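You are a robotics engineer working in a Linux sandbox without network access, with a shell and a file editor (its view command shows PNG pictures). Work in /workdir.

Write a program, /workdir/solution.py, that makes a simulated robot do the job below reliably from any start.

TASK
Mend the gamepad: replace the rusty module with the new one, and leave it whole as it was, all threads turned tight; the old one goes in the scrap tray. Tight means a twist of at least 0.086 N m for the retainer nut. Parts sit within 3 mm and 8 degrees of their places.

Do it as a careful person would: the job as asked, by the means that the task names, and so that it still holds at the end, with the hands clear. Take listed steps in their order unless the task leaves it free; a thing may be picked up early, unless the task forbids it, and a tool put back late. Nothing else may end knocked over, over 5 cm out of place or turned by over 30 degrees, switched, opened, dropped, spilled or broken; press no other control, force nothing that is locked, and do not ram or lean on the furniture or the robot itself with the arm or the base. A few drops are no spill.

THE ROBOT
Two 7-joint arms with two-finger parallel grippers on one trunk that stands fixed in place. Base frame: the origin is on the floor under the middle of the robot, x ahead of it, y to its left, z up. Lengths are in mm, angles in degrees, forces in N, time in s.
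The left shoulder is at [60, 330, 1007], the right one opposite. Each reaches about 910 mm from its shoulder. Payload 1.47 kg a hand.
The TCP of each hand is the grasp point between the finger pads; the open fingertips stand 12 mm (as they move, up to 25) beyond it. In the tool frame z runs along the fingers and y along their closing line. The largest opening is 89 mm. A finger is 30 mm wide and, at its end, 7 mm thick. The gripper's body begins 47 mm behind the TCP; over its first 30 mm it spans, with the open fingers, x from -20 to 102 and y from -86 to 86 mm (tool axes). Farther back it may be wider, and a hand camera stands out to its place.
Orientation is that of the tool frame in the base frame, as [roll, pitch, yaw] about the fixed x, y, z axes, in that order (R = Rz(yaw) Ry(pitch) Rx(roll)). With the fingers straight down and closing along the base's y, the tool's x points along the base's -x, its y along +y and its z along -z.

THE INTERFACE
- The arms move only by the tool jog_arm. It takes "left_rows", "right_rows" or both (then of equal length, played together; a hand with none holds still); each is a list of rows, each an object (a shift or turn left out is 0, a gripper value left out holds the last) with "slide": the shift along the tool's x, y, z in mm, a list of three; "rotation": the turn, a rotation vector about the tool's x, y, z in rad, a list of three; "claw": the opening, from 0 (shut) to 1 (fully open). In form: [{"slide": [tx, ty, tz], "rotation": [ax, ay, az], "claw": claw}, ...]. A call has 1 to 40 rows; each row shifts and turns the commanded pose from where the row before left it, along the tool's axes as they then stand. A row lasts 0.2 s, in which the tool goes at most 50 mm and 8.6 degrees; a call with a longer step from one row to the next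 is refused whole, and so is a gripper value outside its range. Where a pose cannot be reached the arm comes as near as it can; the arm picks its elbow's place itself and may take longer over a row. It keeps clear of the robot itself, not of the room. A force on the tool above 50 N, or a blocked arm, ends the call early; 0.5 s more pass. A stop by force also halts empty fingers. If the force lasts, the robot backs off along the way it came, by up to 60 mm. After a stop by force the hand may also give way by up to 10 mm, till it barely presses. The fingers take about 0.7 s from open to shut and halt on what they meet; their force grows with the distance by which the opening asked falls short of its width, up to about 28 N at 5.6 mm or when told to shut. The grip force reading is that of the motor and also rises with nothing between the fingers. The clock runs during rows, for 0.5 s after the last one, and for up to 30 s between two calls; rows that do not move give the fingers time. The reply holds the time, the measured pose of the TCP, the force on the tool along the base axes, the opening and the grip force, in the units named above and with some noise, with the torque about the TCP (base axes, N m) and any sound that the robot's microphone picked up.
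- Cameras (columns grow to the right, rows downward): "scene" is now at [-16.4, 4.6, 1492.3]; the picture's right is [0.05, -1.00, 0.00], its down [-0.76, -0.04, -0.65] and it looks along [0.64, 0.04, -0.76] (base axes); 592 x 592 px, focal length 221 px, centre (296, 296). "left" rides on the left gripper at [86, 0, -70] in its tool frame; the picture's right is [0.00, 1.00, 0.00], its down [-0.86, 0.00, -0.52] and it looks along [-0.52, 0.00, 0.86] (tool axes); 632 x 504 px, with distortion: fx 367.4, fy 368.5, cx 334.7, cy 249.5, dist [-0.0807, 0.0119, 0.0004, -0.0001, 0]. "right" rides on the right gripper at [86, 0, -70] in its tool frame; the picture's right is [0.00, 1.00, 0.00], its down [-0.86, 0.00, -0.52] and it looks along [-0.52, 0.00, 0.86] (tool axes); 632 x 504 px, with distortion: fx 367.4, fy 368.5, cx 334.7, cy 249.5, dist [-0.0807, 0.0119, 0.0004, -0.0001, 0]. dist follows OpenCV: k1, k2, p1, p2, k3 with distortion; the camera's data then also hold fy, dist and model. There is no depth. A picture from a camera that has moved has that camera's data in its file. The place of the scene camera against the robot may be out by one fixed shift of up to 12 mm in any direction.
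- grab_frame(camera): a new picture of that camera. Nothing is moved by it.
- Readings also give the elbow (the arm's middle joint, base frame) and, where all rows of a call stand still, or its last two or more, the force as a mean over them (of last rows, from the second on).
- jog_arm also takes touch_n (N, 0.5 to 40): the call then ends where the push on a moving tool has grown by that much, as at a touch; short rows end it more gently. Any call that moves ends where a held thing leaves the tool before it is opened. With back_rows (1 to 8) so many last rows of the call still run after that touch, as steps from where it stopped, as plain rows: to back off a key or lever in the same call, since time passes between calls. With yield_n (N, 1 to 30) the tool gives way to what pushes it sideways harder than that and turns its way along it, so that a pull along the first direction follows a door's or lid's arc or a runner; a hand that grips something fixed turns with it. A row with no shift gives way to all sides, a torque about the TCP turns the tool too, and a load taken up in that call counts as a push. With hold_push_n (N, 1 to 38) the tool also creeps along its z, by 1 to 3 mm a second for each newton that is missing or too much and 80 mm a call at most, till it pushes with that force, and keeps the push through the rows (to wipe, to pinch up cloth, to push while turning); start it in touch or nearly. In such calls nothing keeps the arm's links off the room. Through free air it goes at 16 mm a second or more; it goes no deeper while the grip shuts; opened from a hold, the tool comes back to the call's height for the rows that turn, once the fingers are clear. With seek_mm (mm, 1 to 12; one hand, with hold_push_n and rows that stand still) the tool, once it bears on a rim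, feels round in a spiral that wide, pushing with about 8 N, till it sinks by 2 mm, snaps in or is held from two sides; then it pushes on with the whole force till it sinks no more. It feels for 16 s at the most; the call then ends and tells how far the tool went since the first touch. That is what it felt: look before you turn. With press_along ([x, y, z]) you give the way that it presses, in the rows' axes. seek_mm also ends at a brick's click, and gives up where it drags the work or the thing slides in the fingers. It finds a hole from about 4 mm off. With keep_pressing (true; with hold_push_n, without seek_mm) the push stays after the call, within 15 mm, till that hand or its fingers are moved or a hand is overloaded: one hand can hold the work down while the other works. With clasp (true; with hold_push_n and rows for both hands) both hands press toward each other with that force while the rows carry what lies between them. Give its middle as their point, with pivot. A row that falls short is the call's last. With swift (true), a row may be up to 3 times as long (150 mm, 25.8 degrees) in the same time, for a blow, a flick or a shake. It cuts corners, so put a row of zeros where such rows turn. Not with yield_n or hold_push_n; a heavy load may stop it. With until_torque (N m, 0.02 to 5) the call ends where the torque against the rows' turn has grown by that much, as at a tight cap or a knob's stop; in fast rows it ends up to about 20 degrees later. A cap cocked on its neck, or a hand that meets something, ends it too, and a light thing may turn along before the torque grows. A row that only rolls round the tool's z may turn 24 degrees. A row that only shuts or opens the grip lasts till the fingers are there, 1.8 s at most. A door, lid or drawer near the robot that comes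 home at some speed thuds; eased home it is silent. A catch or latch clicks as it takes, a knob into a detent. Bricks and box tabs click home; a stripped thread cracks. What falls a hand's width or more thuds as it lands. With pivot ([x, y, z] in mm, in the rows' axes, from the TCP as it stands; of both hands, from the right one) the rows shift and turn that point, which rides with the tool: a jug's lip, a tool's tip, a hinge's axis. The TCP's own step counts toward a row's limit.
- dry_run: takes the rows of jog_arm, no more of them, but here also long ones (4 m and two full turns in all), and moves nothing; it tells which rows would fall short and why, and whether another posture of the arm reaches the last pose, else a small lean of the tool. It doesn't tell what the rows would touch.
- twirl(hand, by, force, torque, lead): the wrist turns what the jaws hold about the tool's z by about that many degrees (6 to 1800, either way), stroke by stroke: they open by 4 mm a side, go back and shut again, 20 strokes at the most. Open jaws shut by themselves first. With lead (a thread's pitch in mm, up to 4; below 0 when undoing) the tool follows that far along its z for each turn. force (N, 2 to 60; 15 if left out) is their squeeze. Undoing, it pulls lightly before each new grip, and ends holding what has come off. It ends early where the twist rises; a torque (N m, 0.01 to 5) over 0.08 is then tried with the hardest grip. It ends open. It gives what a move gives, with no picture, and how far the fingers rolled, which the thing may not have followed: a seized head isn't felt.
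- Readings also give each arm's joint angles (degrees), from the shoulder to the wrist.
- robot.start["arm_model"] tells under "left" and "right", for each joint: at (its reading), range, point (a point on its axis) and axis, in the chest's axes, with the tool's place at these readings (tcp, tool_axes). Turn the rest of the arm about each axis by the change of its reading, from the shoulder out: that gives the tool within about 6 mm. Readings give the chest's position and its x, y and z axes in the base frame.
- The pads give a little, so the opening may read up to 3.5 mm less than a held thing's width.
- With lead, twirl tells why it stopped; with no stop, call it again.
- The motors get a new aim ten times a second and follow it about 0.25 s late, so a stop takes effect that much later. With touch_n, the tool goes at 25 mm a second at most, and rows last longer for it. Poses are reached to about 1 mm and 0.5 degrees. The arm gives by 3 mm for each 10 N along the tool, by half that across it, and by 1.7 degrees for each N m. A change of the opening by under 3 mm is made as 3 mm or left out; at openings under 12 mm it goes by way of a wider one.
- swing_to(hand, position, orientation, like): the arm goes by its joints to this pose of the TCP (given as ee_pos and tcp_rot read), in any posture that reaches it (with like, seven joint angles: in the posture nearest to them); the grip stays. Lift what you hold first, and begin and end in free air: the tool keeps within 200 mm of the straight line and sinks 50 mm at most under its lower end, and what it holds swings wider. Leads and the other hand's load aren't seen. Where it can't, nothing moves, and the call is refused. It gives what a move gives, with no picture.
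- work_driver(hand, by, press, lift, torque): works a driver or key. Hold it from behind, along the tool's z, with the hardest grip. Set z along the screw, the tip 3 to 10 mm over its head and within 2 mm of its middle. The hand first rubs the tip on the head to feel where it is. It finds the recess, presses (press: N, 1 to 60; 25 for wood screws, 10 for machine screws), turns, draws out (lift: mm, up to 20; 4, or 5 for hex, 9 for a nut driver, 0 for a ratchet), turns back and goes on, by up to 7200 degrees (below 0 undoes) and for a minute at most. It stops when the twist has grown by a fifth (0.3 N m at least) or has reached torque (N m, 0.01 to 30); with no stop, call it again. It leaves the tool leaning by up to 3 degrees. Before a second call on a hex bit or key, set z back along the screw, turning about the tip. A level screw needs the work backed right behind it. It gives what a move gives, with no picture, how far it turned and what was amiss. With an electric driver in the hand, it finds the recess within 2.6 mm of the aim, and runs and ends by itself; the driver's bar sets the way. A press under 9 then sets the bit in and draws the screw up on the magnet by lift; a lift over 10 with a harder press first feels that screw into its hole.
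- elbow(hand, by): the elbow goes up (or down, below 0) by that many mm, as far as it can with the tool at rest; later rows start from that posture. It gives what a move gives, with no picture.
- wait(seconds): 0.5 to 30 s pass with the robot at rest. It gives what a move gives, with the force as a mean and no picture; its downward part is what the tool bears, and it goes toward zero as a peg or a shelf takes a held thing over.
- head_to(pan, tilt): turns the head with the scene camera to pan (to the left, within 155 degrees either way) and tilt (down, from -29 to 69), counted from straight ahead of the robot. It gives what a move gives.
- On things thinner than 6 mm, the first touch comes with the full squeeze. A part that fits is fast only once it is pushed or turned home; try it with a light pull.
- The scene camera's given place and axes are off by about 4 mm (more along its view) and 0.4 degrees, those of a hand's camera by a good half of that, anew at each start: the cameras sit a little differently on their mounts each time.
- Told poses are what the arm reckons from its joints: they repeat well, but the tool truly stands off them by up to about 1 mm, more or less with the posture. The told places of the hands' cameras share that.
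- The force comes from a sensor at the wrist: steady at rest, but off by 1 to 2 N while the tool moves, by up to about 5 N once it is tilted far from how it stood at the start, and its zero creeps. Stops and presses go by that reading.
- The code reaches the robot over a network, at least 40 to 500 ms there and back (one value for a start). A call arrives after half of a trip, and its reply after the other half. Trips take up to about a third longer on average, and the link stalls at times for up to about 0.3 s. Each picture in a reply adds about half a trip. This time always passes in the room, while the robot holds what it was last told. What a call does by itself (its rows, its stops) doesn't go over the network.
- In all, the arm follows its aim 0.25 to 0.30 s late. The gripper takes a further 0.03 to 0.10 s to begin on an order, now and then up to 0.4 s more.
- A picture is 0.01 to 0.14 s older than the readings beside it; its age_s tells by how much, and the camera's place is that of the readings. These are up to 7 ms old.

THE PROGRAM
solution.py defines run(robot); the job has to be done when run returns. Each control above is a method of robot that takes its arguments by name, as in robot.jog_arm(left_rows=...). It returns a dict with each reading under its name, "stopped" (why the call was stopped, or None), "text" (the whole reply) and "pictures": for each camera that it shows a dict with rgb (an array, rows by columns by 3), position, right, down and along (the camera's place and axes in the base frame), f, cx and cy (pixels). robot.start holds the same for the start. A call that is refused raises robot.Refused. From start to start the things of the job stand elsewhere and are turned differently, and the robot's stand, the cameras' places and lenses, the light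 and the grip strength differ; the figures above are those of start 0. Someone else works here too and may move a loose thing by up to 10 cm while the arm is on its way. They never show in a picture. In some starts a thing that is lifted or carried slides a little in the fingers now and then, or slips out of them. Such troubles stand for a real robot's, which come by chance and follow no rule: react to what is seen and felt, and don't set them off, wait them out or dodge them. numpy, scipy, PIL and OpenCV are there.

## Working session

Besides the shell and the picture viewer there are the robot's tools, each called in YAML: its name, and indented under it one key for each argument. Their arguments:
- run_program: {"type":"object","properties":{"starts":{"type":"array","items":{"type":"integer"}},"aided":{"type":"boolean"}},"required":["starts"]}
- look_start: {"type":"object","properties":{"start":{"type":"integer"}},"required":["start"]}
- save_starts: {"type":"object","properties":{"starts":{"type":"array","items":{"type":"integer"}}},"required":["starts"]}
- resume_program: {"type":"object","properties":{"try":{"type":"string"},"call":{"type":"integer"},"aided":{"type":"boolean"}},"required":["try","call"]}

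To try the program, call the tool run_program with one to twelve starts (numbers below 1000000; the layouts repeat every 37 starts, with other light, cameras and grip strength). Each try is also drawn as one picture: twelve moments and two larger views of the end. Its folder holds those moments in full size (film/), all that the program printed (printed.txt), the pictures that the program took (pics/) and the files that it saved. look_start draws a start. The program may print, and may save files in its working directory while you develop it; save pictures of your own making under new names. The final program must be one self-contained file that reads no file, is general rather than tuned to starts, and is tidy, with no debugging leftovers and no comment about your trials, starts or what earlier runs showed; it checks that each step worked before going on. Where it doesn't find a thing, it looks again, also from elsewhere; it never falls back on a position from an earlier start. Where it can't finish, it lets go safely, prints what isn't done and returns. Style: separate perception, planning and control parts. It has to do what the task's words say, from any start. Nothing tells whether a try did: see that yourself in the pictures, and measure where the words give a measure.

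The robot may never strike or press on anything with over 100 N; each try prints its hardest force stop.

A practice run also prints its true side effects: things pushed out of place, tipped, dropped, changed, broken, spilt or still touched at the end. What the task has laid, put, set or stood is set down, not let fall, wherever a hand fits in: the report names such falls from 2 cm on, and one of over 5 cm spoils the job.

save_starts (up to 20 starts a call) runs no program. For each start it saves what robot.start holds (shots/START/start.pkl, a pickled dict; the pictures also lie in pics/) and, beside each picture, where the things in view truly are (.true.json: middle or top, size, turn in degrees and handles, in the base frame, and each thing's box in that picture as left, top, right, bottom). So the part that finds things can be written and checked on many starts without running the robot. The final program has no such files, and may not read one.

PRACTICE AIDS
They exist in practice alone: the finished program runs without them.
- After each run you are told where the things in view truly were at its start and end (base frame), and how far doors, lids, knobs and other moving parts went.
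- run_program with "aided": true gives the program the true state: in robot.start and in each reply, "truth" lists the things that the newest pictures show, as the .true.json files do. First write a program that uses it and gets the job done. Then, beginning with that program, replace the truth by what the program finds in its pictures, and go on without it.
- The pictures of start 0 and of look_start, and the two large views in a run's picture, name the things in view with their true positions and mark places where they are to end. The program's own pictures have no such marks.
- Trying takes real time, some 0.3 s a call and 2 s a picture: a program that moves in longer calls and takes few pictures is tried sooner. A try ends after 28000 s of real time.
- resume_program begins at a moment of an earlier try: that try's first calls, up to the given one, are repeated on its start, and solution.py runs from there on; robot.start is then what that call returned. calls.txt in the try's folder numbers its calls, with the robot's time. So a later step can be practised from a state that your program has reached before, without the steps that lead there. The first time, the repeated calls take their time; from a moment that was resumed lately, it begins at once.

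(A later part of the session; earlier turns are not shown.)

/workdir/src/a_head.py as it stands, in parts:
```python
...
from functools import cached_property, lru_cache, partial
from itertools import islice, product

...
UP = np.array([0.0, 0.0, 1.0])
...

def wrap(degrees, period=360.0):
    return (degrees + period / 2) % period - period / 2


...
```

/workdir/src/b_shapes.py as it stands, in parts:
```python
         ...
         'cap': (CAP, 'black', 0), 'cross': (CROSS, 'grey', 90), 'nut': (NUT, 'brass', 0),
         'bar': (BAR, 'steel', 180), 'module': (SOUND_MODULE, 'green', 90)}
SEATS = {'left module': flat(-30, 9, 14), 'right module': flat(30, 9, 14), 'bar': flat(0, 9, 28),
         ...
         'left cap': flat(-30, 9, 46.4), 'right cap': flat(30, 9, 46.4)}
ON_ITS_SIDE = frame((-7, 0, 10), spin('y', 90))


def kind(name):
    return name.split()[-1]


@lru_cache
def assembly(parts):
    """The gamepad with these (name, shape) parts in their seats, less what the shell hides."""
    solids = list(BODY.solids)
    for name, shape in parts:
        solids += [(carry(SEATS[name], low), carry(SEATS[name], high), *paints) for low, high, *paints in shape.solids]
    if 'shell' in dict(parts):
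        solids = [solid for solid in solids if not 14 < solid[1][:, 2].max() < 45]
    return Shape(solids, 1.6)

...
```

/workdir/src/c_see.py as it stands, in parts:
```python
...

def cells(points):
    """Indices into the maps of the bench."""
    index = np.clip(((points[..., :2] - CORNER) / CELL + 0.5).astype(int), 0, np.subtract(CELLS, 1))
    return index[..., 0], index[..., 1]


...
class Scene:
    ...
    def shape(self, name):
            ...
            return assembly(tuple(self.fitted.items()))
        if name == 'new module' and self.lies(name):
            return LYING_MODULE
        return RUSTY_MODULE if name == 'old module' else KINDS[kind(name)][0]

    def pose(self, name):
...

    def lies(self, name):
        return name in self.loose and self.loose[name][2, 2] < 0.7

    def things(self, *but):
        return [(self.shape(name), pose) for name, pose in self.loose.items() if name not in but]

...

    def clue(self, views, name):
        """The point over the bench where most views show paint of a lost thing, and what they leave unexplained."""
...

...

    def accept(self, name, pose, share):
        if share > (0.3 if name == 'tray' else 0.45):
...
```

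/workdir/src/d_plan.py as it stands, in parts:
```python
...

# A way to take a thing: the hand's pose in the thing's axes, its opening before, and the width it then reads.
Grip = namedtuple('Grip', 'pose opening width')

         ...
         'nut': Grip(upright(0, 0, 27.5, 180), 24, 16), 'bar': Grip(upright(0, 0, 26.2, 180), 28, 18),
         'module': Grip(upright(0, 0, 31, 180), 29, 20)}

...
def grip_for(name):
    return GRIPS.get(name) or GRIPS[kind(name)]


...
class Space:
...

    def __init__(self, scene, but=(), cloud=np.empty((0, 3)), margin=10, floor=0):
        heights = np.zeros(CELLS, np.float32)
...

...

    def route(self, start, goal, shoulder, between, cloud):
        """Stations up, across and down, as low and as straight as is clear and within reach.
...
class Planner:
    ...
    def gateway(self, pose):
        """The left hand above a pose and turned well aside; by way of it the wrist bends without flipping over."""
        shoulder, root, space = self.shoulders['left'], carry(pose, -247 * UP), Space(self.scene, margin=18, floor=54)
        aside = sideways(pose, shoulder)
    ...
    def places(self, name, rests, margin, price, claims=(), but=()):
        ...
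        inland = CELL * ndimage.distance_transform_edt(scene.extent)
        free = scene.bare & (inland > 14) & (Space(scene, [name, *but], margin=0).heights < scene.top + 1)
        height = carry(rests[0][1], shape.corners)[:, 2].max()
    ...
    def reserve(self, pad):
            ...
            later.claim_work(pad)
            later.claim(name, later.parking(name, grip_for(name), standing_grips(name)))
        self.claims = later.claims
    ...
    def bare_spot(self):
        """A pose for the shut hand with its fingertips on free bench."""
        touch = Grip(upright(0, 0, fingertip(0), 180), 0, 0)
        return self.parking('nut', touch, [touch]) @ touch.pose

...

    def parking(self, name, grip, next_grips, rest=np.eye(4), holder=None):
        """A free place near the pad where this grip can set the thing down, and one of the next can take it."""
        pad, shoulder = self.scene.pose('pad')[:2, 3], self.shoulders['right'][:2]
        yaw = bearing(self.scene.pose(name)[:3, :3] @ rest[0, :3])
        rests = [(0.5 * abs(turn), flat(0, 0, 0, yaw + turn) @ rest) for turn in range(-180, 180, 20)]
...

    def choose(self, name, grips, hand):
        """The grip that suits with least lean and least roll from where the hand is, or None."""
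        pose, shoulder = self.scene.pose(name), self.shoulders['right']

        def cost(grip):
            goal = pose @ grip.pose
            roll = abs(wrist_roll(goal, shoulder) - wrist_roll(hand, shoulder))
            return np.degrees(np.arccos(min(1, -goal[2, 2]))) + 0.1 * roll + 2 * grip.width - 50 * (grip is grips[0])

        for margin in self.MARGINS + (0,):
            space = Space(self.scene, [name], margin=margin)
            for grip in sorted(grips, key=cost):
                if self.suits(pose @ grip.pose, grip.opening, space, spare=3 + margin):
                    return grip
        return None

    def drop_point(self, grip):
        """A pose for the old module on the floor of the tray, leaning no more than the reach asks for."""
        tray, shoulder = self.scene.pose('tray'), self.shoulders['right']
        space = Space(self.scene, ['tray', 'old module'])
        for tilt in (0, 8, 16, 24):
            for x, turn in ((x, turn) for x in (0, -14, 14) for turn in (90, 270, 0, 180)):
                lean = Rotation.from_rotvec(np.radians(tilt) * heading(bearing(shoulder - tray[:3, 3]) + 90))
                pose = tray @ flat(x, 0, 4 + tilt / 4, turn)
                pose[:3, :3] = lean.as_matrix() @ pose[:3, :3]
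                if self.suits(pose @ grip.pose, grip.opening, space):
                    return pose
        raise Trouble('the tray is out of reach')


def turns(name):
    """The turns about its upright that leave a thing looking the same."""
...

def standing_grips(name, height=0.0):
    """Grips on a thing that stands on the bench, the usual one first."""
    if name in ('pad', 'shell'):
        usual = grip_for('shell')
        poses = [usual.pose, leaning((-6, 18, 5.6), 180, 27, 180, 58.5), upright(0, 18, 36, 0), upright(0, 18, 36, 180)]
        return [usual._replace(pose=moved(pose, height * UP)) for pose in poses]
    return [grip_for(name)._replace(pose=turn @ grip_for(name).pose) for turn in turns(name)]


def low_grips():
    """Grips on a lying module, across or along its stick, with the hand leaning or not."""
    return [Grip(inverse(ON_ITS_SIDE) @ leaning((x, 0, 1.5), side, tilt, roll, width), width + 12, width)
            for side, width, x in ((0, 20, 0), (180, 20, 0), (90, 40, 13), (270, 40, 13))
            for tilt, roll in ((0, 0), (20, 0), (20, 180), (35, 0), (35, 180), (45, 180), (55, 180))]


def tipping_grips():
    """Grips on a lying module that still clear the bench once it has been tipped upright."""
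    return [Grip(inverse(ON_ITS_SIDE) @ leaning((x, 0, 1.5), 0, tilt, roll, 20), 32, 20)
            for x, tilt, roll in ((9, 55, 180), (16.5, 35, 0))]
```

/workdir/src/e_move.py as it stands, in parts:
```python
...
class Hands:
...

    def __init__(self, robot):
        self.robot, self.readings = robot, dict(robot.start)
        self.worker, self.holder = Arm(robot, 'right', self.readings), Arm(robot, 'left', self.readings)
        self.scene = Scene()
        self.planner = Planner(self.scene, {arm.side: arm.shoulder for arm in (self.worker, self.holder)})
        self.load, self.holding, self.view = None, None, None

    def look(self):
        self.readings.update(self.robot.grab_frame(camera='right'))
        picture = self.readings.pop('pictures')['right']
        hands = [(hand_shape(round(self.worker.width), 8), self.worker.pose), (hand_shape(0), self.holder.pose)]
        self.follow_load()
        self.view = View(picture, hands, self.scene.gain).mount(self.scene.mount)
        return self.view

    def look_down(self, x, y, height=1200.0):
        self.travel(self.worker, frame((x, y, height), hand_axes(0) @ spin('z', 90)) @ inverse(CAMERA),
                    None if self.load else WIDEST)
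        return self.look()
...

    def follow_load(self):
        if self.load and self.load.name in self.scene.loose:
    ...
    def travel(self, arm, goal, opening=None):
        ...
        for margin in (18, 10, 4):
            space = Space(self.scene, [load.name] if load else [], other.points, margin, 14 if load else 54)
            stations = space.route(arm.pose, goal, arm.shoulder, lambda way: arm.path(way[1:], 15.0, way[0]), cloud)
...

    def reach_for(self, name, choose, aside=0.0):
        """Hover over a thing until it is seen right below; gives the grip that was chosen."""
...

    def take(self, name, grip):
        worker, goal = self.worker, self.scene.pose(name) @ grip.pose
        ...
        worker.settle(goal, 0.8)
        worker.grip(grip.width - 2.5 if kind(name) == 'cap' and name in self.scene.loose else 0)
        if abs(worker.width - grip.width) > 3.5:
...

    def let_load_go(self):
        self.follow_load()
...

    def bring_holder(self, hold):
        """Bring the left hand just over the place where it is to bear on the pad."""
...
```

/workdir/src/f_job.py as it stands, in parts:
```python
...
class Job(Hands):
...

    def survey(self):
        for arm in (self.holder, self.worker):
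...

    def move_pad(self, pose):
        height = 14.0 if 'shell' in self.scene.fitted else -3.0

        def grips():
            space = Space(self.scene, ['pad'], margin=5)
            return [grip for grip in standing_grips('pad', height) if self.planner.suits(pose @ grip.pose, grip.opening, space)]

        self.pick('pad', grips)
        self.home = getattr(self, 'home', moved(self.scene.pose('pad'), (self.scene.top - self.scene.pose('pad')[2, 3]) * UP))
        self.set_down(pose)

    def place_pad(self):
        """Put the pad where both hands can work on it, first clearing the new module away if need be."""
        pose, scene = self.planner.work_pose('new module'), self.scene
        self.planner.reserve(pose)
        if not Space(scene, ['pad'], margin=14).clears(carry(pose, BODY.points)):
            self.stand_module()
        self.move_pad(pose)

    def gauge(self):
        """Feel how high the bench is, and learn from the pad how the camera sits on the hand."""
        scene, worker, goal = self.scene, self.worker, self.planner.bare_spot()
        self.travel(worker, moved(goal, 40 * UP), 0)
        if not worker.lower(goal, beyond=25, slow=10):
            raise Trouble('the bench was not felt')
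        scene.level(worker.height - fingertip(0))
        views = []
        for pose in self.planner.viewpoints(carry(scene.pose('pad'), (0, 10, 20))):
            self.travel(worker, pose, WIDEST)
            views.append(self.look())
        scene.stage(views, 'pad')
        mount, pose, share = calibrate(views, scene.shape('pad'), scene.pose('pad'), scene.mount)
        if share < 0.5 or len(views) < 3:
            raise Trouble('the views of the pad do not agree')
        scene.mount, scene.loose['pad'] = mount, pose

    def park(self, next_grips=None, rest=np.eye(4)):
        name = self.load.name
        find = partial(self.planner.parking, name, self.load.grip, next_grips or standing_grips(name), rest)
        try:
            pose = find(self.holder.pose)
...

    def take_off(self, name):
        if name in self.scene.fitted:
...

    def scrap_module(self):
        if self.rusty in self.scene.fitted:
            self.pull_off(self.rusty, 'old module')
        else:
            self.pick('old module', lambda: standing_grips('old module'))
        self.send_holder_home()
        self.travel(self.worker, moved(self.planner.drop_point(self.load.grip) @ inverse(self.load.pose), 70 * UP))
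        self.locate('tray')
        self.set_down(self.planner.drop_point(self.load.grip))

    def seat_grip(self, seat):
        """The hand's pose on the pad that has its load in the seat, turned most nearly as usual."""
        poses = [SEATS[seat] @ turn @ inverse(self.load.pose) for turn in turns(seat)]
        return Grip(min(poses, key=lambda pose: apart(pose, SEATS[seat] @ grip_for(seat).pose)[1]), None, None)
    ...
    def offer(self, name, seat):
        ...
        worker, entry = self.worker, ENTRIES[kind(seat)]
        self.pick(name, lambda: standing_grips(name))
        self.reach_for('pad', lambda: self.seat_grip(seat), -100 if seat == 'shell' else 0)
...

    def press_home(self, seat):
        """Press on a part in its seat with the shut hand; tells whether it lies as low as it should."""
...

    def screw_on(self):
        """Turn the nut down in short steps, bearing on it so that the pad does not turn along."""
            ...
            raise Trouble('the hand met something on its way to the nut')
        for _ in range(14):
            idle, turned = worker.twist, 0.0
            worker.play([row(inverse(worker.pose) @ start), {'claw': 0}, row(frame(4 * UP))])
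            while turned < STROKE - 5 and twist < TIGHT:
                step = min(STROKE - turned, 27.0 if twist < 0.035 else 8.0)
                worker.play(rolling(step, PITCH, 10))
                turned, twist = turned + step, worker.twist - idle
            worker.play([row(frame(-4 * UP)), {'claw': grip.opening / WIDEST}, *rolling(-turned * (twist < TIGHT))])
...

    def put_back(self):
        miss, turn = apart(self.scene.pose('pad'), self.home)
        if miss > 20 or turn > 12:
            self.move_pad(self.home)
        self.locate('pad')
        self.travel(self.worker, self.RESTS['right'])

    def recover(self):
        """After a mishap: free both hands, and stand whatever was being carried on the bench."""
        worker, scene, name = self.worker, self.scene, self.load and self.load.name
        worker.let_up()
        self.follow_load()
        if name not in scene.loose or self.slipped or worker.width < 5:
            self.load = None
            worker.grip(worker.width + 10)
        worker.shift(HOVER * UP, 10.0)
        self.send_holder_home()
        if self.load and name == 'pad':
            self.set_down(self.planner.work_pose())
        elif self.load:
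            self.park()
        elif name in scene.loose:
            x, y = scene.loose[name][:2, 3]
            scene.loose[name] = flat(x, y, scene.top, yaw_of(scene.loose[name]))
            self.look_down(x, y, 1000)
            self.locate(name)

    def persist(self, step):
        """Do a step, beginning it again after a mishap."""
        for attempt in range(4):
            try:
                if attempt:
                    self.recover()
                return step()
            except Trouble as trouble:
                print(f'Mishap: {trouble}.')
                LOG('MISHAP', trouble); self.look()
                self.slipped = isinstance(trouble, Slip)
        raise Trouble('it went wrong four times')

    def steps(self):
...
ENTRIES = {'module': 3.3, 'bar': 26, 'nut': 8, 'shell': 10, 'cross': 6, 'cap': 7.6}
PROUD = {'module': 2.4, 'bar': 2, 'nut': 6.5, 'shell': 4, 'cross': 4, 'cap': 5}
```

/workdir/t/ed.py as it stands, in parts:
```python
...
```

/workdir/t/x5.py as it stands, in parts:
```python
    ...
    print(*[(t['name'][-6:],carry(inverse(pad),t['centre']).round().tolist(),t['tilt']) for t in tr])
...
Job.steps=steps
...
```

```bash
cd /workdir && cp -r src src_bak_045 && PYTHONPATH=t python3 - <<'EOF'
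from ed import *
A='src/a_head.py'
sub(A,"from itertools import islice, product","from itertools import chain, islice, product")
sub(A,"def wrap(degrees","""def tilt_of(pose):
    return np.degrees(np.arccos(np.clip(pose[2, 2], -1, 1)))


def wrap(degrees""")
# shapes
sub(B,"""         'bar': (BAR, 'steel', 180), 'module': (SOUND_MODULE, 'green', 90)}""","""         'bar': (BAR, 'steel', 180), 'module': (SOUND_MODULE, 'green', 90), 'old module': (RUSTY_MODULE, 'rust', 90)}""")
sub(B,"""def kind(name):
    return name.split()[-1]
""",'''def kind(name):
    return name if name in KINDS else name.split()[-1]


def turns(name):
    """The turns about its upright that leave a thing looking the same."""
    return [flat(0, 0, 0, turn) for turn in range(0, 360, KINDS[kind(name)][2] or 30)]


def resting(shape, axes):
    """The pose with these axes that has a shape resting on the level 0, its middle over the origin."""
    return frame((*-(axes @ shape.middle)[:2], -(shape.corners @ axes[2]).min()), axes)
''')
sub(B,"ON_ITS_SIDE = frame((-7, 0, 10), spin('y', 90))","ON_ITS_SIDE = frame((-20, 0, 10), spin('y', 90))")
# perception
sub(C,'''def cells(points):
    """Indices into the maps of the bench."""
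    index = np.clip(((points[..., :2] - CORNER) / CELL + 0.5).astype(int), 0, np.subtract(CELLS, 1))
''','''def cells(points, zoom=1):
    """Indices into the maps of the bench."""
    index = np.clip(((points[..., :2] - CORNER) / CELL * zoom + 0.5).astype(int), 0, np.multiply(CELLS, zoom) - 1)
''')
sub(C,"""        if name == 'new module' and self.lies(name):
            return LYING_MODULE
        return RUSTY_MODULE if name == 'old module' else KINDS[kind(name)][0]
""","""        lying = name == 'new module' and name in self.loose and self.loose[name][2, 0] < -0.9
        return LYING_MODULE if lying else KINDS[kind(name)][0]
""")
between(C,"    def lies(self, name):","    def things(",'''    def stands(self, name):
        """Whether a loose thing stands upright on the bench itself."""
        return tilt_of(self.loose[name]) < 2 and abs(self.loose[name][2, 3] - self.top) < 1

    def in_tray(self, name):
        middle = carry(inverse(self.pose('tray')) @ self.pose(name), self.shape(name).middle)
        return bool((np.abs(middle) < (46, 31, 30)).all())

''')
between(C,"    def clue(self, views, name):","    def accept(",'''    def clues(self, leftovers, name):
        """The few points over the bench where several views show paint of a lost part."""
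        spots = np.argwhere((grown(self.bare, 8) > 0) & (self.heights < 20)) * CELL + CORNER
        points = np.vstack([np.c_[spots, np.full(len(spots), self.top + height)] for height in range(4, 64, 5)])
        votes = np.sort([leftover.votes(self.shape(name), points) for leftover in leftovers], 0)[-4:-1].sum(0)
        least = max(0.1, 0.5 * votes.max())
        for _ in range(3):
            if votes.max() > least:
                yield points[votes.argmax()]
                votes[np.linalg.norm(points - points[votes.argmax()], axis=1) < self.shape(name).radius + 25] = 0

    def spot(self, views, name):
        """Look in views from all round for a part that may have fallen anyhow and on anything."""
        self.stage(views, name)
        shape, leftovers, found = KINDS[kind(name)][0], [Leftover(view) for view in views], []
        for point in self.clues(leftovers, name):
            rough, area = tumbled(leftovers, shape, point, self.top)
            fine, share = refine(views, shape, rough, 6)
            LOG('    spot', name, point, 'area', round(area, 2), 'edges', round(share, 2), apart(fine, rough))
            if area > 0.3:
                found.append((area + share, fine if share > 0.5 and apart(fine, rough)[0] < 8 else rough))
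        if found:
            self.settle(views, name, max(found, key=lambda fit: fit[0])[1])
        return bool(found)

    def settle(self, views, name, pose):
        """Note a part at this pose, or flat on the bench close by if the views show that as well."""
        shape = KINDS[kind(name)][0]
        if kind(name) in ('bar', 'nut', 'cross') and pose[2, 2] < 0:
            pose = pose @ frame(2 * shape.middle, spin('x', 180))
        self.loose[name] = pose = min((pose @ turn for turn in turns(name)), key=lambda pose: round(pose[2, 0], 1))
        rest = ON_ITS_SIDE if name.endswith('module') and tilt_of(pose) > 45 else np.eye(4)
        level = flat(0, 0, self.top, bearing(pose[:3, :3] @ rest[0, :3])) @ rest
        shift = carry(pose, shape.middle) - carry(level, shape.middle)
        if abs(shift[2]) < 3.5 and apart(level, pose)[1] < 25:
            level, share = refine(views, self.shape(name), moved(level, shift * (1, 1, 0)))
            LOG('    level', round(share, 2), 'free', round(refine(views, self.shape(name), pose, 3, (2,))[1], 2))
            if share > 0.8 * refine(views, self.shape(name), pose, 3, (2,))[1]:
                self.loose[name] = level

''')
# planning
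sub(D,'''# A way to take a thing: the hand's pose in the thing's axes, its opening before, and the width it then reads.
Grip = namedtuple('Grip', 'pose opening width')''','''# A way to take a thing: the hand's pose in the thing's axes, its opening before, the width it then reads,
# how the thing can be set down with it, and what speaks against it.
Grip = namedtuple('Grip', 'pose opening width rest cost', defaults=(np.eye(4), 0.0))''')
between(D,"    def __init__(self, scene, but=(), cloud","    def route(",'''    def __init__(self, scene, but=(), cloud=np.empty((0, 3)), margin=10, floor=-4):
        self.margin, self.zoom = margin, 4 if 0 < margin < CELL else 1
        leaflets = np.kron(grown(scene.heights, 12), np.ones((self.zoom,) * 2, np.float32)) - 4
        heights = np.full_like(leaflets, floor)
        solids = [carry(pose, np.vstack(solid[:2])) for shape, pose in scene.things(*but) for solid in shape.solids]
        for points in sorted(solids, key=lambda points: points[:, 2].max()):
            outline = cv2.convexHull(np.c_[cells(points, self.zoom)[::-1]].astype(np.int32))
            cv2.fillConvexPoly(heights, outline, max(floor, points[:, 2].max() - scene.top + 1 + margin / 2))
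        np.maximum.at(heights, cells(cloud, self.zoom), cloud[:, 2] - scene.top + 11)
        self.heights = scene.top + grown(np.maximum(heights, leaflets), margin * self.zoom)

    def rise(self, points):
        """How far the points have to go up to be clear."""
        return (self.heights[cells(points, self.zoom)] - points[:, 2]).max()

    def clears(self, points):
        return self.rise(points) < 0.1

''')
sub(D,"margin=18, floor=54)","margin=18, floor=50)")
sub(D,"margin=0).heights < scene.top + 1)","margin=0).heights < scene.top - 3)")
sub(E,"14 if load else 54)","10 if load else 50)")
sub(D,"later.parking(name, grip_for(name), standing_grips(name))","later.parking(name, grip_for(name))")
sub(D,"""        touch = Grip(upright(0, 0, fingertip(0), 180), 0, 0)
        return self.parking('nut', touch, [touch]) @ touch.pose""","""        touch = Grip(upright(0, 0, fingertip(0), 180), 0, 0)
        return self.parking('nut', touch) @ touch.pose""")
sub(D,"""    def parking(self, name, grip, next_grips, rest=np.eye(4), holder=None):
        \"\"\"A free place near the pad where this grip can set the thing down, and one of the next can take it.\"\"\"
        pad, shoulder = self.scene.pose('pad')[:2, 3], self.shoulders['right'][:2]
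""","""    def parking(self, name, grip, holder=None):
        \"\"\"A free place near the pad where this grip can set the thing down, and where it can be taken again.\"\"\"
        pad, shoulder = self.scene.pose('pad')[:2, 3], self.shoulders['right'][:2]
        rest, next_grips = grip.rest, grips_after(name, grip.rest)
""")
between(D,"    def choose(self, name, grips, hand):","    def drop_point(",'''    def choose(self, name, grips, hand):
        """The grip that suits with most room, least lean and least roll from where the hand is."""
        pose, shoulder = self.scene.pose(name), self.shoulders['right']

        def cost(option):
            grip, space = option
            roll = abs(wrist_roll(pose @ grip.pose, shoulder) - wrist_roll(hand, shoulder))
            return grip.cost - tilt_of(pose @ grip.pose) + 0.1 * roll - 8 * space.margin

        spaces = [*self.spaces(name), Space(self.scene, [name], margin=2)]
        for grip, space in sorted(product(grips, spaces), key=cost):
            if self.suits(pose @ grip.pose, grip.opening, space, spare=3 + space.margin):
                return grip
        raise Trouble(f'no grip suits the {name}')

    def rescue_grips(self, name):
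        if name == 'shell':
            return standing_grips(name)
        return any_grips(name, self.scene.pose(name), Space(self.scene, [name], margin=2, floor=0.6).rise)

    def is_ready(self, name):
        """Whether a part stands on the bench, in nothing's way and where a usual grip suits."""
        scene, space, under = self.scene, Space(self.scene, [name], margin=5), np.zeros(CELLS)
        points = carry(scene.pose(name), scene.shape(name).points)
        under[cells(points)] = points[:, 2].max() + 10
        under = grown(under, 4)
        return (scene.stands(name)
                and all((cloud[:, 2] > under[cells(cloud)]).all() for owner, cloud in self.claims.items() if owner != name)
                and any(self.suits(scene.pose(name) @ grip.pose, grip.opening, space) for grip in standing_grips(name)))

''')
between(D,"def turns(name):",None,'''def standing_grips(name, height=0.0):
    """Grips on a thing that stands on the bench, the usual one first."""
    usual = grip_for('shell' if name == 'pad' else name)
    if name in ('pad', 'shell'):
        poses = [usual.pose, leaning((-6, 18, 5.6), 180, 27, 180, 58.5), upright(0, 18, 36, 0), upright(0, 18, 36, 180)]
    else:
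        poses = [turn @ usual.pose for turn in turns(name)]
    return [usual._replace(pose=moved(pose, height * UP), cost=50 * (pose is not poses[0])) for pose in poses]


def hand_reach(pose, opening):
    """Points over the hand, sunk the more the farther back they are, so that only the fingertips may come close."""
    points = hand_points(round(opening))
    return carry(pose, points) + 0.2 * (points[:, 2:] - fingertip(opening)) * UP


def righted(shape, hand, opening, now):
    """The rest nearest to upright in which a hand can set a part down, and what speaks against it."""
    axis = unit(np.cross(UP, hand[:3, 2]) + 1e-9)
    for tilt in [0] + [tilt for tilt in (25, 50, 90) if tilt < tilt_of(now) - 20]:
        rest = resting(shape, Rotation.from_rotvec(np.radians(tilt) * axis).as_matrix())
        fall = max(0.0, -hand_reach(rest @ hand, opening)[:, 2].min())
        if fall < 8:
            return moved(rest, fall * UP), 1.5 * tilt + 3 * fall
    return resting(shape, now[:3, :3]), 1.5 * tilt_of(now) + 30


def any_grips(name, pose, rise):
    """Grips across the faces of a part in any attitude; `rise` tells how far points have to go up to be clear."""
    shape = KINDS[kind(name)][0]
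    points, lines = carry(pose, shape.points), shape.planes[:shape.firsts[1], :3] @ pose[:3, :3].T
    middle = np.r_[points.mean(0)[:2], max(points[:, 2].min(), points[:, 2].mean() - 12)]

    def grip_at(line, pitch, offset):
        down, width = unit(line[2] * line - UP), np.ptp(points @ line)
        axes, tip = np.c_[np.cross(line, down), line, down] @ spin('y', pitch), fingertip(width)
        hand = frame(middle + offset * np.cross(line, down) - axes @ (-15.5 * np.sign(axes[2, 0]) * bool(pitch), 0, tip), axes)
        hand = moved(hand, line * (np.mean([(points @ line).min(), (points @ line).max()]) - hand[:3, 3] @ line))
        hand = moved(hand, max(0, *(rise(hand_reach(hand, opening)) for opening in (width, width + 10))) * UP)
        x, y, z = carry(inverse(hand), points).T
        depth = np.minimum(tip - z, 15.5 - np.abs(x))
        hold = min(depth[side * y > width / 2 - 2.5].max(initial=0) for side in (1, -1))
        if hold < 3 or width > 60:
            return None
        rest, cost = righted(shape, inverse(pose) @ hand, width + 10, pose)
        return Grip(inverse(pose) @ hand, width + 10, width, rest, cost + width + 0.5 * abs(offset) - 4 * min(hold, 9))

    offsets = np.arange(-2 * round(shape.radius / 2), shape.radius, 2)
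    fans = ([grip_at(line, pitch, offset) for offset in offsets]
            for line in lines[np.abs(lines[:, 2]) < 0.4] for pitch in (0, 20, -20, 35, -35, 55, -55))
    return [min(filter(None, fan), key=lambda grip: grip.cost) for fan in fans if any(fan)]


def grips_after(name, rest):
    """The grips by which a part will be taken again once it has been set down in this rest."""
    if tilt_of(rest) < 60:
        return [grip._replace(pose=inverse(rest) @ grip.pose) for grip in standing_grips(name)]
    grips = any_grips(name, rest, lambda points: 0.6 - points[:, 2].min())
    return [grip for grip in grips if grip.cost < min(other.cost for other in grips) + 30]
''')
sub(D,"'module': Grip(upright(0, 0, 31, 180), 29, 20)}","'module': Grip(upright(0, 0, 31, 180), 29, 20)}")
sub(D,"return GRIPS.get(name) or GRIPS[kind(name)]","return GRIPS.get(name) or GRIPS[name.split()[-1]]")
EOF
cat > w/g1.py <<'EOF'
from ck import *
import time
np.set_printoptions(precision=1,suppress=True)
fl=lambda p:0.6-p[:,2].min()
for name,ax in (('new module',spin('y',90)),('left cap',spin('y',97)),('left cap',spin('y',180)),('nut',spin('y',90)),('cross',spin('y',90)),('cross',spin('zy',(45,90))),('bar',spin('y',12)),('bar',spin('x',60)),('bar',spin('x',90)),('nut',np.eye(3))):
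    sh=KINDS[kind(name)][0]; pose=resting(sh,ax); t=time.time(); gs=any_grips(name,pose,fl)
    print(name,round(tilt_of(pose)),len(gs),round(time.time()-t,1),'s')
    for g in sorted(gs,key=lambda g:g.cost+180-tilt_of(pose@g.pose))[:4]:
        h=pose@g.pose; h2=g.rest@g.pose
        print('   cost',round(g.cost),'w',round(g.width,1),'lean',round(180-tilt_of(h)),'cam',round(h[2,0],1),h[:3,3],'-> tilt',round(tilt_of(g.rest)),'fall',round(carry(g.rest,sh.corners)[:,2].min(),1),'lean',round(180-tilt_of(h2)),'cam',round(h2[2,0],1))
EOF
cd w && python3 g1.py
```

```text
new module 90 24 0.2 s
   cost -10 w 20.2 lean 35 cam -0.6 [ 6.6  0.  30.5] -> tilt 0 fall 0.5 lean 55 cam 0.8
   cost -13 w 20.2 lean 55 cam 0.8 [ 8.7  0.  28. ] -> tilt 0 fall 0.8 lean 35 cam -0.6
   cost 26 w 20.2 lean 20 cam -0.3 [-1.2  0.  30. ] -> tilt 25 fall 0.0 lean 45 cam 0.7
   cost 56 w 20.2 lean 0 cam 0.0 [ 2.5  0.  26.3] -> tilt 25 fall 7.8 lean 65 cam 0.9
left cap 97 60 0.3 s
   cost 44 w 21.9 lean 21 cam -0.3 [ 5.7  2.2 31.8] -> tilt 25 fall 3.5 lean 52 cam 0.8
   cost 44 w 21.9 lean 21 cam -0.3 [ 5.7 -2.2 31.8] -> tilt 25 fall 3.5 lean 52 cam 0.8
   cost 63 w 21.9 lean 6 cam 0.0 [ 3.5  1.8 28. ] -> tilt 50 fall 0.1 lean 47 cam 0.7
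   cost 63 w 21.9 lean 6 cam 0.0 [ 3.5 -1.8 28. ] -> tilt 50 fall 0.1 lean 47 cam 0.7
left cap 180 168 0.9 s
   cost 133 w 21.9 lean 35 cam -0.6 [-1.6 13.9 30.5] -> tilt 90 fall 2.1 lean 55 cam 0.8
   cost 133 w 21.9 lean 35 cam -0.6 [-13.9   1.6  30.5] -> tilt 90 fall 2.1 lean 55 cam 0.8
   cost 133 w 21.9 lean 35 cam -0.6 [-13.9  -1.6  30.5] -> tilt 90 fall 2.1 lean 55 cam 0.8
   cost 133 w 21.9 lean 35 cam -0.6 [ 1.6 13.9 30.5] -> tilt 90 fall 2.1 lean 55 cam 0.8
nut 90 60 0.2 s
   cost 60 w 16.9 lean 6 cam 0.0 [ 8.5  1.9 28. ] -> tilt 50 fall 0.0 lean 40 cam 0.6
   cost 60 w 16.9 lean 6 cam 0.0 [ 8.5 -1.9 28. ] -> tilt 50 fall 0.0 lean 40 cam 0.6
   cost 70 w 10.0 lean 0 cam 0.0 [-0.  -0.  26.3] -> tilt 50 fall 6.9 lean 40 cam -0.0
   cost 70 w 10.0 lean 0 cam 0.0 [-0.  -0.  26.3] -> tilt 50 fall 6.9 lean 40 cam 0.0
cross 90 24 0.1 s
   cost 67 w 22.6 lean 0 cam 0.0 [10.   0.  26.1] -> tilt 50 fall -0.0 lean 40 cam 0.6
   cost 33 w 22.6 lean 35 cam 0.6 [12.   0.  30.4] -> tilt 25 fall 1.2 lean 30 cam -0.5
   cost 33 w 22.6 lean 35 cam -0.6 [12.   0.  30.4] -> tilt 25 fall 1.2 lean 30 cam 0.5
   cost 48 w 22.6 lean 20 cam -0.3 [ 6.2  0.  29.9] -> tilt 25 fall 5.9 lean 45 cam 0.7
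cross 90 12 0.1 s
   cost 70 w 10.0 lean 0 cam 0.0 [-0.  -0.  26.3] -> tilt 50 fall 6.9 lean 40 cam -0.0
   cost 70 w 10.0 lean 0 cam -0.0 [-0.  -0.  26.3] -> tilt 50 fall 6.9 lean 40 cam 0.0
   cost 62 w 10.0 lean 20 cam 0.3 [-0.   6.1 30.1] -> tilt 50 fall 2.5 lean 40 cam 0.0
   cost 62 w 10.0 lean 20 cam -0.3 [-0.   6.1 30.1] -> tilt 50 fall 2.5 lean 40 cam -0.0
bar 12 12 0.2 s
   cost 11 w 18.0 lean 0 cam 0.0 [20.1 -0.  26.2] -> tilt 0 fall 6.4 lean 12 cam -0.2
   cost 11 w 18.0 lean 0 cam -0.0 [20.1 -0.  26.2] -> tilt 0 fall 6.4 lean 12 cam 0.2
   cost 3 w 18.0 lean 20 cam 0.3 [ 0.3 -0.  30. ] -> tilt 0 fall 6.0 lean 8 cam 0.1
   cost 3 w 18.0 lean 20 cam -0.3 [ 0.3 -0.  30. ] -> tilt 0 fall 6.0 lean 8 cam -0.1
bar 60 0 0.1 s
bar 90 12 0.3 s
   cost 43 w 4.1 lean 20 cam 0.3 [-6.   0.  29.8] -> tilt 50 fall 0.0 lean 40 cam 0.0
   cost 43 w 4.1 lean 20 cam -0.3 [ 6.   0.  29.8] -> tilt 50 fall 0.0 lean 40 cam 0.0
   cost 43 w 4.1 lean 20 cam 0.3 [ 6.   0.  29.8] -> tilt 50 fall 0.0 lean 40 cam -0.0
   cost 43 w 4.1 lean 20 cam -0.3 [-6.   0.  29.8] -> tilt 50 fall 0.0 lean 40 cam -0.0
nut 0 168 0.4 s
   cost -19 w 16.9 lean 0 cam 0.0 [ 0.  -0.  26.2] -> tilt 0 fall 0.0 lean 0 cam 0.0
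   cost -19 w 16.9 lean 0 cam 0.0 [ 0.  -0.  26.2] -> tilt 0 fall 0.0 lean 0 cam 0.0
   cost -19 w 16.9 lean 0 cam 0.0 [ 0.  -0.  26.2] -> tilt 0 fall 0.0 lean 0 cam 0.0
   cost -19 w 16.9 lean 0 cam 0.0 [ 0.  -0.  26.2] -> tilt 0 fall 0.0 lean 0 cam 0.0
```

```bash
cd /workdir && PYTHONPATH=t python3 - <<'EOF'
from ed import *
sub(D,"return moved(rest, fall * UP), 1.5 * tilt + 3 * fall","return moved(rest, fall * UP), 1.5 * tilt + 3 * fall + 50 * abs((rest @ hand)[2, 1])")
sub(D,"lines[np.abs(lines[:, 2]) < 0.4]","lines[np.abs(lines[:, 2]) < 0.72]")
sub(E,"self.load, self.holding, self.view = None, None, None","self.load, self.holding, self.view, self.subject = None, None, None, None")
between(E,"    def look_down(self","    def follow_load(",'''    def look_from(self, poses):
        for pose in poses:
            self.travel(self.worker, pose, None if self.load else WIDEST)
            yield self.look()

    def overview(self):
        return self.look_from(frame((x, y, 1200), hand_axes(0) @ spin('z', 90)) @ inverse(CAMERA) for x, y in self.STATIONS)

    def look_round(self, x, y):
        return self.look_from(self.planner.viewpoints(np.array([x, y, self.scene.top + 18])))

    def comb(self, name, *views):
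        """Search for the pad or the tray, or for a part at rest, in these views and then all over the bench."""
        if not any(self.scene.search([view], name) for view in chain(*views, *(self.look_round(*at) for at in self.STATIONS))):
            raise Trouble(f'the {name} is nowhere in sight')

    def locate(self, name):
        """Find a thing at or near its known place; tells whether the hand could stay put for that."""
        view = self.look()
        if self.scene.track(view, name) or self.scene.search([view], name):
            return True
        if name not in ('pad', 'tray'):
            raise Trouble(f'the {name} is not where it was')
        self.let_pad_go()
        self.comb(name, self.look_round(*self.scene.pose(name)[:2, 3]), self.overview())
        return False

    def find(self, name):
        """Find a part in any attitude: round its last known place, else round the places that an overview hints at."""
        def places():
            yield carry(scene.pose(name), scene.shape(name).middle)
            views = list(self.overview())
            scene.stage(views, name)
            yield from scene.clues([Leftover(view) for view in views], name)
            yield from self.STATIONS

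        scene = self.scene
        if not any(scene.spot(list(self.look_round(*place[:2])), name) for place in places()):
            raise Trouble(f'the {name} is nowhere in sight')

''')
between(E,"    def reach_for(self","    def take(",'''    def hover(self, name, grip, aside=0.0):
        pose = self.scene.pose(name)
        self.travel(self.worker, moved(pose @ grip.pose, HOVER * UP + aside * pose[:3, 1]), grip.opening)

    def reach_for(self, name, choose, aside=0.0):
        """Hover over a thing until it is seen right below; gives the grip that was chosen."""
        for _ in range(4):
            grip, before = choose(), self.scene.pose(name)
            self.hover(name, grip, aside)
            stayed = self.locate('pad' if name in self.scene.fitted else name)
            miss, turn = apart(before @ grip.pose, self.scene.pose(name) @ grip.pose)
            if stayed and miss < 10 and turn < 10:
                return grip
        raise Trouble(f'the {name} does not stay put')

''')
between(E,"        worker.grip(grip.width - 2.5","    def let_load_go",'''        soft = kind(name) == 'cap' and name in self.scene.loose
        worker.grip(grip.width - 4.5 if soft else 0)
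        if not -3.5 - 5 * soft < worker.width - grip.width < 3.5:
            raise Trouble(f'the fingers missed the {name}')
        offset = carry(inverse(worker.pose), goal[:3, 3]) * (1, 0, 1)
        self.load = Load(name, moved(inverse(grip.pose), offset), grip)

    def pick(self, name, grips=None):
        self.subject, grips = name, grips or partial(standing_grips, name)
        self.take(name, self.reach_for(name, lambda: self.planner.choose(name, grips(), self.worker.pose)))
        self.worker.shift(12 * UP, 6.0)

    def lift_off(self, over):
        """Lift the load straight up from where the hand took it."""
        worker = self.worker
        worker.follow(worker.path([moved(over, (worker.height + 2 - over[2, 3]) * UP), moved(over, HOVER * UP)]), touch_n=6.0)
        if worker.stopped or worker.force[2] < -2.2:
            raise Trouble(f'the {self.load.name} is caught')
        self.follow_load()

''')
sub(E,"    def bring_holder(self",'''    def park(self):
        find = partial(self.planner.parking, self.load.name, self.load.grip)
        try:
            pose = find(self.holder.pose)
        except Trouble:
            self.send_holder_home()
            pose = find()
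        self.planner.claims.pop(self.load.name, None)
        self.set_down(pose)

    def retrieve(self, name):
        """Get a part, wherever and however it lies, to stand on the bench where it can be taken as usual."""
        scene, planner = self.scene, self.planner
        self.subject = name
        for _ in range(6):
            self.find(name)
            if planner.is_ready(name) or name == 'old module' and scene.in_tray(name):
                return
            grip = planner.choose(name, planner.rescue_grips(name), self.worker.pose)
            self.hover(name, grip)
            scene.track(self.look(), name)
            self.take(name, grip)
            self.lift_off(self.worker.pose)
            self.park()
        raise Trouble(f'the {name} does not stand up')

    def bring_holder(self''')
# job
between(F,"    def survey(self):","    def gauge(self):",'''    def __init__(self, robot):
        super().__init__(robot)
        self.home, self.pad_place, self.rusty = None, None, None

    def survey(self):
        for arm in (self.holder, self.worker):
            arm.go(moved(arm.pose, max(0.0, 1110 - arm.height) * UP))
        self.holder.go(self.RESTS['left'], opening=0)
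        self.holder.raise_elbow(30)
        scene, views = self.scene, list(self.overview())
        scene.balance(views)
        scene.chart(views)
        for name in ('pad', 'tray', 'new module'):
            if not scene.search(views, name):
                self.comb(name)
        scene.chart(views)

''')
sub(F,"""        views = []
        for pose in self.planner.viewpoints(carry(scene.pose('pad'), (0, 10, 20))):
            self.travel(worker, pose, WIDEST)
            views.append(self.look())
        scene.stage(views, 'pad')
        mount, pose, share = calibrate(views, scene.shape('pad'), scene.pose('pad'), scene.mount)
        if share < 0.5 or len(views) < 3:
            raise Trouble('the views of the pad do not agree')
        scene.mount, scene.loose['pad'] = mount, pose
""","""        views = list(self.look_round(*carry(scene.pose('pad'), (0, 10, 0))[:2]))
        scene.stage(views, 'pad')
        mount, pose, share = calibrate(views, scene.shape('pad'), scene.pose('pad'), scene.mount)
        if share < 0.5 or len(views) < 3:
            self.locate('pad')
            raise Trouble('the views of the pad do not agree')
        scene.mount, scene.loose['pad'], self.home = mount, pose, pose
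""")
between(F,"    def park(self, next_grips","    def take_off(",'''    def move_pad(self, pose):
        """See to it that the pad stands at this pose."""
        def grips():
            space, height = Space(self.scene, ['pad'], margin=5), 14.0 if 'shell' in self.scene.fitted else -3.0
            return [grip for grip in standing_grips('pad', height) if self.planner.suits(pose @ grip.pose, grip.opening, space)]

        miss, turn = apart(self.scene.pose('pad'), pose)
        if miss > 12 or turn > 8:
            self.pick('pad', grips)
            self.set_down(pose)

    def place_pad(self):
        """Put the pad where both hands can work on it, first clearing the new module away if need be."""
        pose = self.planner.work_pose('new module')
        self.planner.reserve(pose)
        if not Space(self.scene, ['pad'], margin=14).clears(carry(pose, BODY.points)):
            self.stand_module()
        self.move_pad(pose)
        self.pad_place = pose

    def stand_module(self):
        if 'new module' not in self.planner.claims:
            self.retrieve('new module')
            self.planner.claim('new module', self.scene.pose('new module'))

    def loosened(self, seat, name):
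        self.subject, self.scene.loose[name] = name, self.scene.pose(seat)
        del self.scene.fitted[seat]
        self.load = self.load and self.load._replace(name=name)

    def pull_off(self, seat, name):
        planner, grip, pad = self.planner, grip_for(seat), self.scene.pose('pad')
        if not any(self.holding is hold for hold in HOLDS[seat]):
            hold = planner.hold(seat, pad, planner.spaces('pad'))
            if hold is None:
                raise Trouble('the left hand cannot get at the pad')
            self.bring_holder(hold)
            self.reach_for(seat, lambda: grip)
            if apart(pad @ hold, self.scene.pose('pad') @ hold)[0] > 12:
                raise Trouble('the pad has been moved')
            self.bear_down(hold)
        self.take(seat, self.reach_for(seat, lambda: grip))
        if self.holder.force[2] < 25:
            self.holder.press()
        over = self.worker.pose
        planner.to_pull.discard(seat)
        planner.claim_work(self.scene.pose('pad'))
        if not self.worker.pull(33):
            raise Trouble(f'the {name} did not come loose')
        self.loosened(seat, name)
        if seat == 'shell':
            self.let_pad_go()
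            axis, homewards = bearing(-self.holder.pose[:3, 2]), bearing(self.holder.shoulder - self.holder.pose[:3, 3])
            self.holder.shift(110 * heading(axis + np.clip(wrap(homewards - axis), -25, 15)))
        self.lift_off(over)

''')
between(F,"    def scrap_module(self):","    def seat_grip(",'''    def scrap_module(self):
        name = 'old module'
        if self.rusty in self.scene.fitted:
            self.pull_off(self.rusty, name)
            self.park()
        self.send_holder_home()
        if not self.scene.in_tray(name):
            self.pick(name)
            self.travel(self.worker, moved(self.planner.drop_point(self.load.grip) @ inverse(self.load.pose), 70 * UP))
            self.locate('tray')
            self.set_down(self.planner.drop_point(self.load.grip))

''')
sub(F,"self.pick(name, lambda: standing_grips(name))","self.pick(name)")
between(F,"    def press_home(self","    def screw_on(",'''    def feel(self, seat, name):
        """Touch a part in its seat with the shut hand; gives the height of the hand for the part home."""
        thumb = self.reach_for(seat, lambda: thumb_for(seat))
        goal = self.scene.pose(seat) @ thumb.pose
        touched = self.worker.lower(goal, beyond=4, slow=8)
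        LOG('  thumb', self.worker.height - goal[2, 3])
        if not touched or not -2.5 < self.worker.height - goal[2, 3] < PROUD[kind(seat)] + 3:
            self.loosened(seat, name)
            raise Trouble(f'the {name} is not in its seat')
        return goal[2, 3]

    def press_home(self, seat, name):
        """Press on a part in its seat; tells whether it lies as low as it should."""
        worker, home = self.worker, self.feel(seat, name)
        worker.press()
        LOG('  pressed', worker.height - home)
        proud = worker.height - home
        worker.let_up()
        worker.go(moved(worker.pose, (home + HOVER - worker.height) * UP))
        return proud < 1.5

    def push_on(self, name, seat):
        worker = self.worker
        if seat not in self.scene.fitted:
            self.offer(name, seat)
            self.seated(seat)
        if not (self.press_home(seat, name) and worker.sounds.count('snap') > worker.sounds.count('pop')):
            self.take(seat, self.reach_for(seat, lambda: grip_for(seat)))
            if not worker.tug():
                self.loosened(seat, name)
                raise Trouble(f'the {name} did not click home')
            self.let_load_go()
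            worker.go(moved(worker.pose, HOVER * UP))

    def fit_module(self):
        self.push_on('new module', self.rusty)
        if not self.press_home('left module' if self.rusty == 'right module' else 'right module', 'sound module'):
            raise Trouble('the sound module stands proud')

    def lay_bar(self):
        if 'bar' not in self.scene.fitted:
            goal = self.offer('bar', 'bar')
            if self.worker.height > goal[2, 3] + PROUD['bar']:
                raise Trouble('the bar does not lie on the modules')
            self.seated('bar')

''')
sub(F,"""        for _ in range(14):
            idle, turned = worker.twist, 0.0
            worker.play([row(inverse(worker.pose) @ start), {'claw': 0}, row(frame(4 * UP))])
""","""        for _ in range(14):
            idle, turned = worker.twist, 0.0
            worker.play([row(inverse(worker.pose) @ start), {'claw': 0}, row(frame(4 * UP))])
            if abs(worker.width - grip.width) > 3.5:
                self.loosened('nut', 'nut')
                raise Trouble('the nut is not on its stud')
""")
between(F,"    def put_back(self):","    def steps(self):",'''    def put_back(self):
        if Space(self.scene, ['pad'], margin=1).clears(carry(self.home, BODY.points)):
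            self.pad_place = self.home
        self.move_pad(self.pad_place)
        self.locate('pad')
        self.travel(self.worker, self.RESTS['right'])

    def free_hands(self):
        """Stop pressing, stand whatever is still carried on the bench, and take the left hand away."""
        worker, scene = self.worker, self.scene
        worker.let_up()
        self.follow_load()
        name = self.load.name if self.load and self.load.name in scene.loose else None
        if name:
            worker.grip(0)
        if name and worker.width < 2:
            scene.loose[name] = flat(*scene.loose[name][:2, 3], scene.top, yaw_of(scene.loose[name]))
        if not name or worker.width < 2:
            self.load = None
            worker.grip(worker.width + 10)
        worker.shift(max(0.0, scene.top + 125 - worker.height) * UP, 10.0)
        if self.load and name == 'pad':
            self.set_down(self.planner.work_pose() if self.pad_place is None else self.pad_place)
        elif self.load:
            self.park()
        self.send_holder_home()

    def recover(self):
        """After a mishap: get the hands, the part in question and the pad ready to begin the step again."""
        self.free_hands()
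        if self.pad_place is not None:
            self.comb('pad', self.look_round(*self.scene.pose('pad')[:2, 3]), self.overview())
        if self.subject in self.scene.loose and self.subject != 'pad':
            self.retrieve(self.subject)
        if self.pad_place is not None:
            self.move_pad(self.pad_place)

    def persist(self, step):
        """Do a step, beginning it again after a mishap."""
        self.subject = None
        for attempt in range(6):
            try:
                if attempt:
                    self.recover()
                return step()
            except Trouble as trouble:
                print(f'Mishap: {trouble}.')
                LOG('MISHAP', trouble); self.look()
        raise Trouble('it went wrong again and again')

''')
sub(F,"""PROUD = {'module': 2.4, 'bar': 2, 'nut': 6.5, 'shell': 4, 'cross': 4, 'cap': 5}""",'''PROUD = {'module': 2.4, 'bar': 2, 'nut': 6.5, 'shell': 4, 'cross': 4, 'cap': 5}


def run(robot):
    job = Job(robot)
    steps = job.steps()
    for number, (_, step) in enumerate(steps):
        try:
            job.persist(step)
        except Trouble as trouble:
            print(f'Giving up: {trouble}. Not done: {"; ".join(text for text, _ in steps[number:])}.')
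            return job.give_up()
    print('The gamepad is mended, and the rusty module lies in the scrap tray.')''')
sub(F,"    def steps(self):",'''    def give_up(self):
        """Let go safely and take the hands away."""
        for step in (self.free_hands, partial(self.travel, self.worker, self.RESTS['right'])):
            try:
                step()
            except Trouble as trouble:
                print(f'The hands may not be clear: {trouble}.')

    def steps(self):''')
EOF
grep -n "Slip" src/*.py; sed -n 1,200p w/p2.py
```

```text
src/a_head.py:25:class Slip(Trouble):
src/e_move.py:55:            raise Slip('the load slipped out of the fingers')
from p1 import *
def sim(s):
    global S,Pl,log
    S=synth(s); Pl=Planner(S,SH); log=[]; home=S.loose['pad']; t=time.time()
    b=Pl.bare_spot(); v=[round(np.degrees(np.arccos(-p[2,2]))) for p in Pl.viewpoints(carry(home,(0,10,20)))]
    wp=Pl.work_pose('new module'); Pl.reserve(wp)
    gap=lambda T:CELL*ndimage.distance_transform_edt(S.extent)[cells(carry(T,BODY.points))].min(); log.append(f'edge {gap(wp):.0f} work {wp[:2,3].round()} {yaw_of(wp):.0f} d{apart(wp,home)[0]:.0f}')
    if Space(S,['pad'],margin=14).clears(carry(wp,BODY.points)): S.loose['pad']=wp
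    else: log.append('FIRST')
    hand=upright(500,-100,900,180); n='new module'
    g=Pl.choose(n,tipping_grips(),hand)
    if not g:
        g=Pl.choose(n,low_grips(),hand)
        if not g: log.append('NOGRIP'); return S,log
        log.append(f'fetch w{g.width} t{np.degrees(np.arccos(-(S.pose(n)@g.pose)[2,2])):.0f}')
        S.loose[n]=Pl.parking(n,g,tipping_grips(),ON_ITS_SIDE); g=Pl.choose(n,tipping_grips(),hand)
    log.append(f'tip{np.degrees(np.arccos(-(S.pose(n)@g.pose)[2,2])):.0f}')
    S.loose[n]=Pl.parking(n,g,standing_grips(n)); Pl.claim(n,S.loose[n])
    S.loose['pad']=wp; hold=None
    for n in('left cap','right cap','cross','shell','nut','bar'):
        Pl.to_pull.discard(n); Pl.claim_work(wp)
        h=None
        if n in HOLDS:
            if hold is None or not any(hold is x for x in HOLDS[n]): hold=Pl.hold(n,wp,Pl.spaces('pad'))
            if hold is None: raise Trouble('no hold '+n)
            h=wp@hold
            if n in('left cap','shell'): log.append(f'[{sideways(h,SH["left"]):.0f} up{Pl.gateway(h)[2,3]-h[2,3]:.0f}]')
            if n=='shell':
                axis,homewards=bearing(-h[:3,2]),bearing(SH['left']-h[:3,3]); h=moved(h,110*heading(axis+np.clip(wrap(homewards-axis),-25,15)))
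        try: p=Pl.parking(n,grip_for(n),[grip_for(n)],holder=h)
        except Trouble: log.append('HOME'); p=Pl.parking(n,grip_for(n),[grip_for(n)])
        del S.fitted[n]; S.loose[n]=p; Pl.claims.pop(n,None)
        log.append(f'{length(p[:2,3]-SH["right"][:2]):.0f}')
    for n in('left module','right module'):
        h=Pl.hold(n,wp,Pl.spaces('pad')); log.append('NOHOLD' if h is None else f'[{sideways(wp@h,SH["left"]):.0f}]')
    d=Pl.drop_point(GRIPS['module']); log.append(f'tray tilt {np.degrees(np.arccos(d[2,2])):.0f}')
    log.append(f'{Pl.workable(wp,Space(S,["pad"],margin=5))} {time.time()-t:.1f}s')
    return S,log
def pic():
    im=np.ascontiguousarray(draw(S)); m=np.zeros(CELLS,bool)
    for c in Pl.claims.values(): m[cells(c[c[:,2]<740+48])]=True
    m=cv2.resize(m.astype(np.uint8),None,fx=2,fy=2,interpolation=0)[::-1,::-1][20:,60:-40]>0
    im[m]=(255,0,255); im=np.ascontiguousarray(im[70:430,60:500]); cv2.putText(im,str(s),(5,20),0,.7,(255,255,255),2); return im
ims=[]
for s in map(int,sys.argv[1:]) if len(sys.argv)>1 else range(37):
    try: sim(s); print(s,*log,flush=True)
    except Trouble as e: print(s,*log,'TROUBLE',e,flush=True)
    ims.append(pic())
mont(ims[:12],'/workdir/v/a.png',4)
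```

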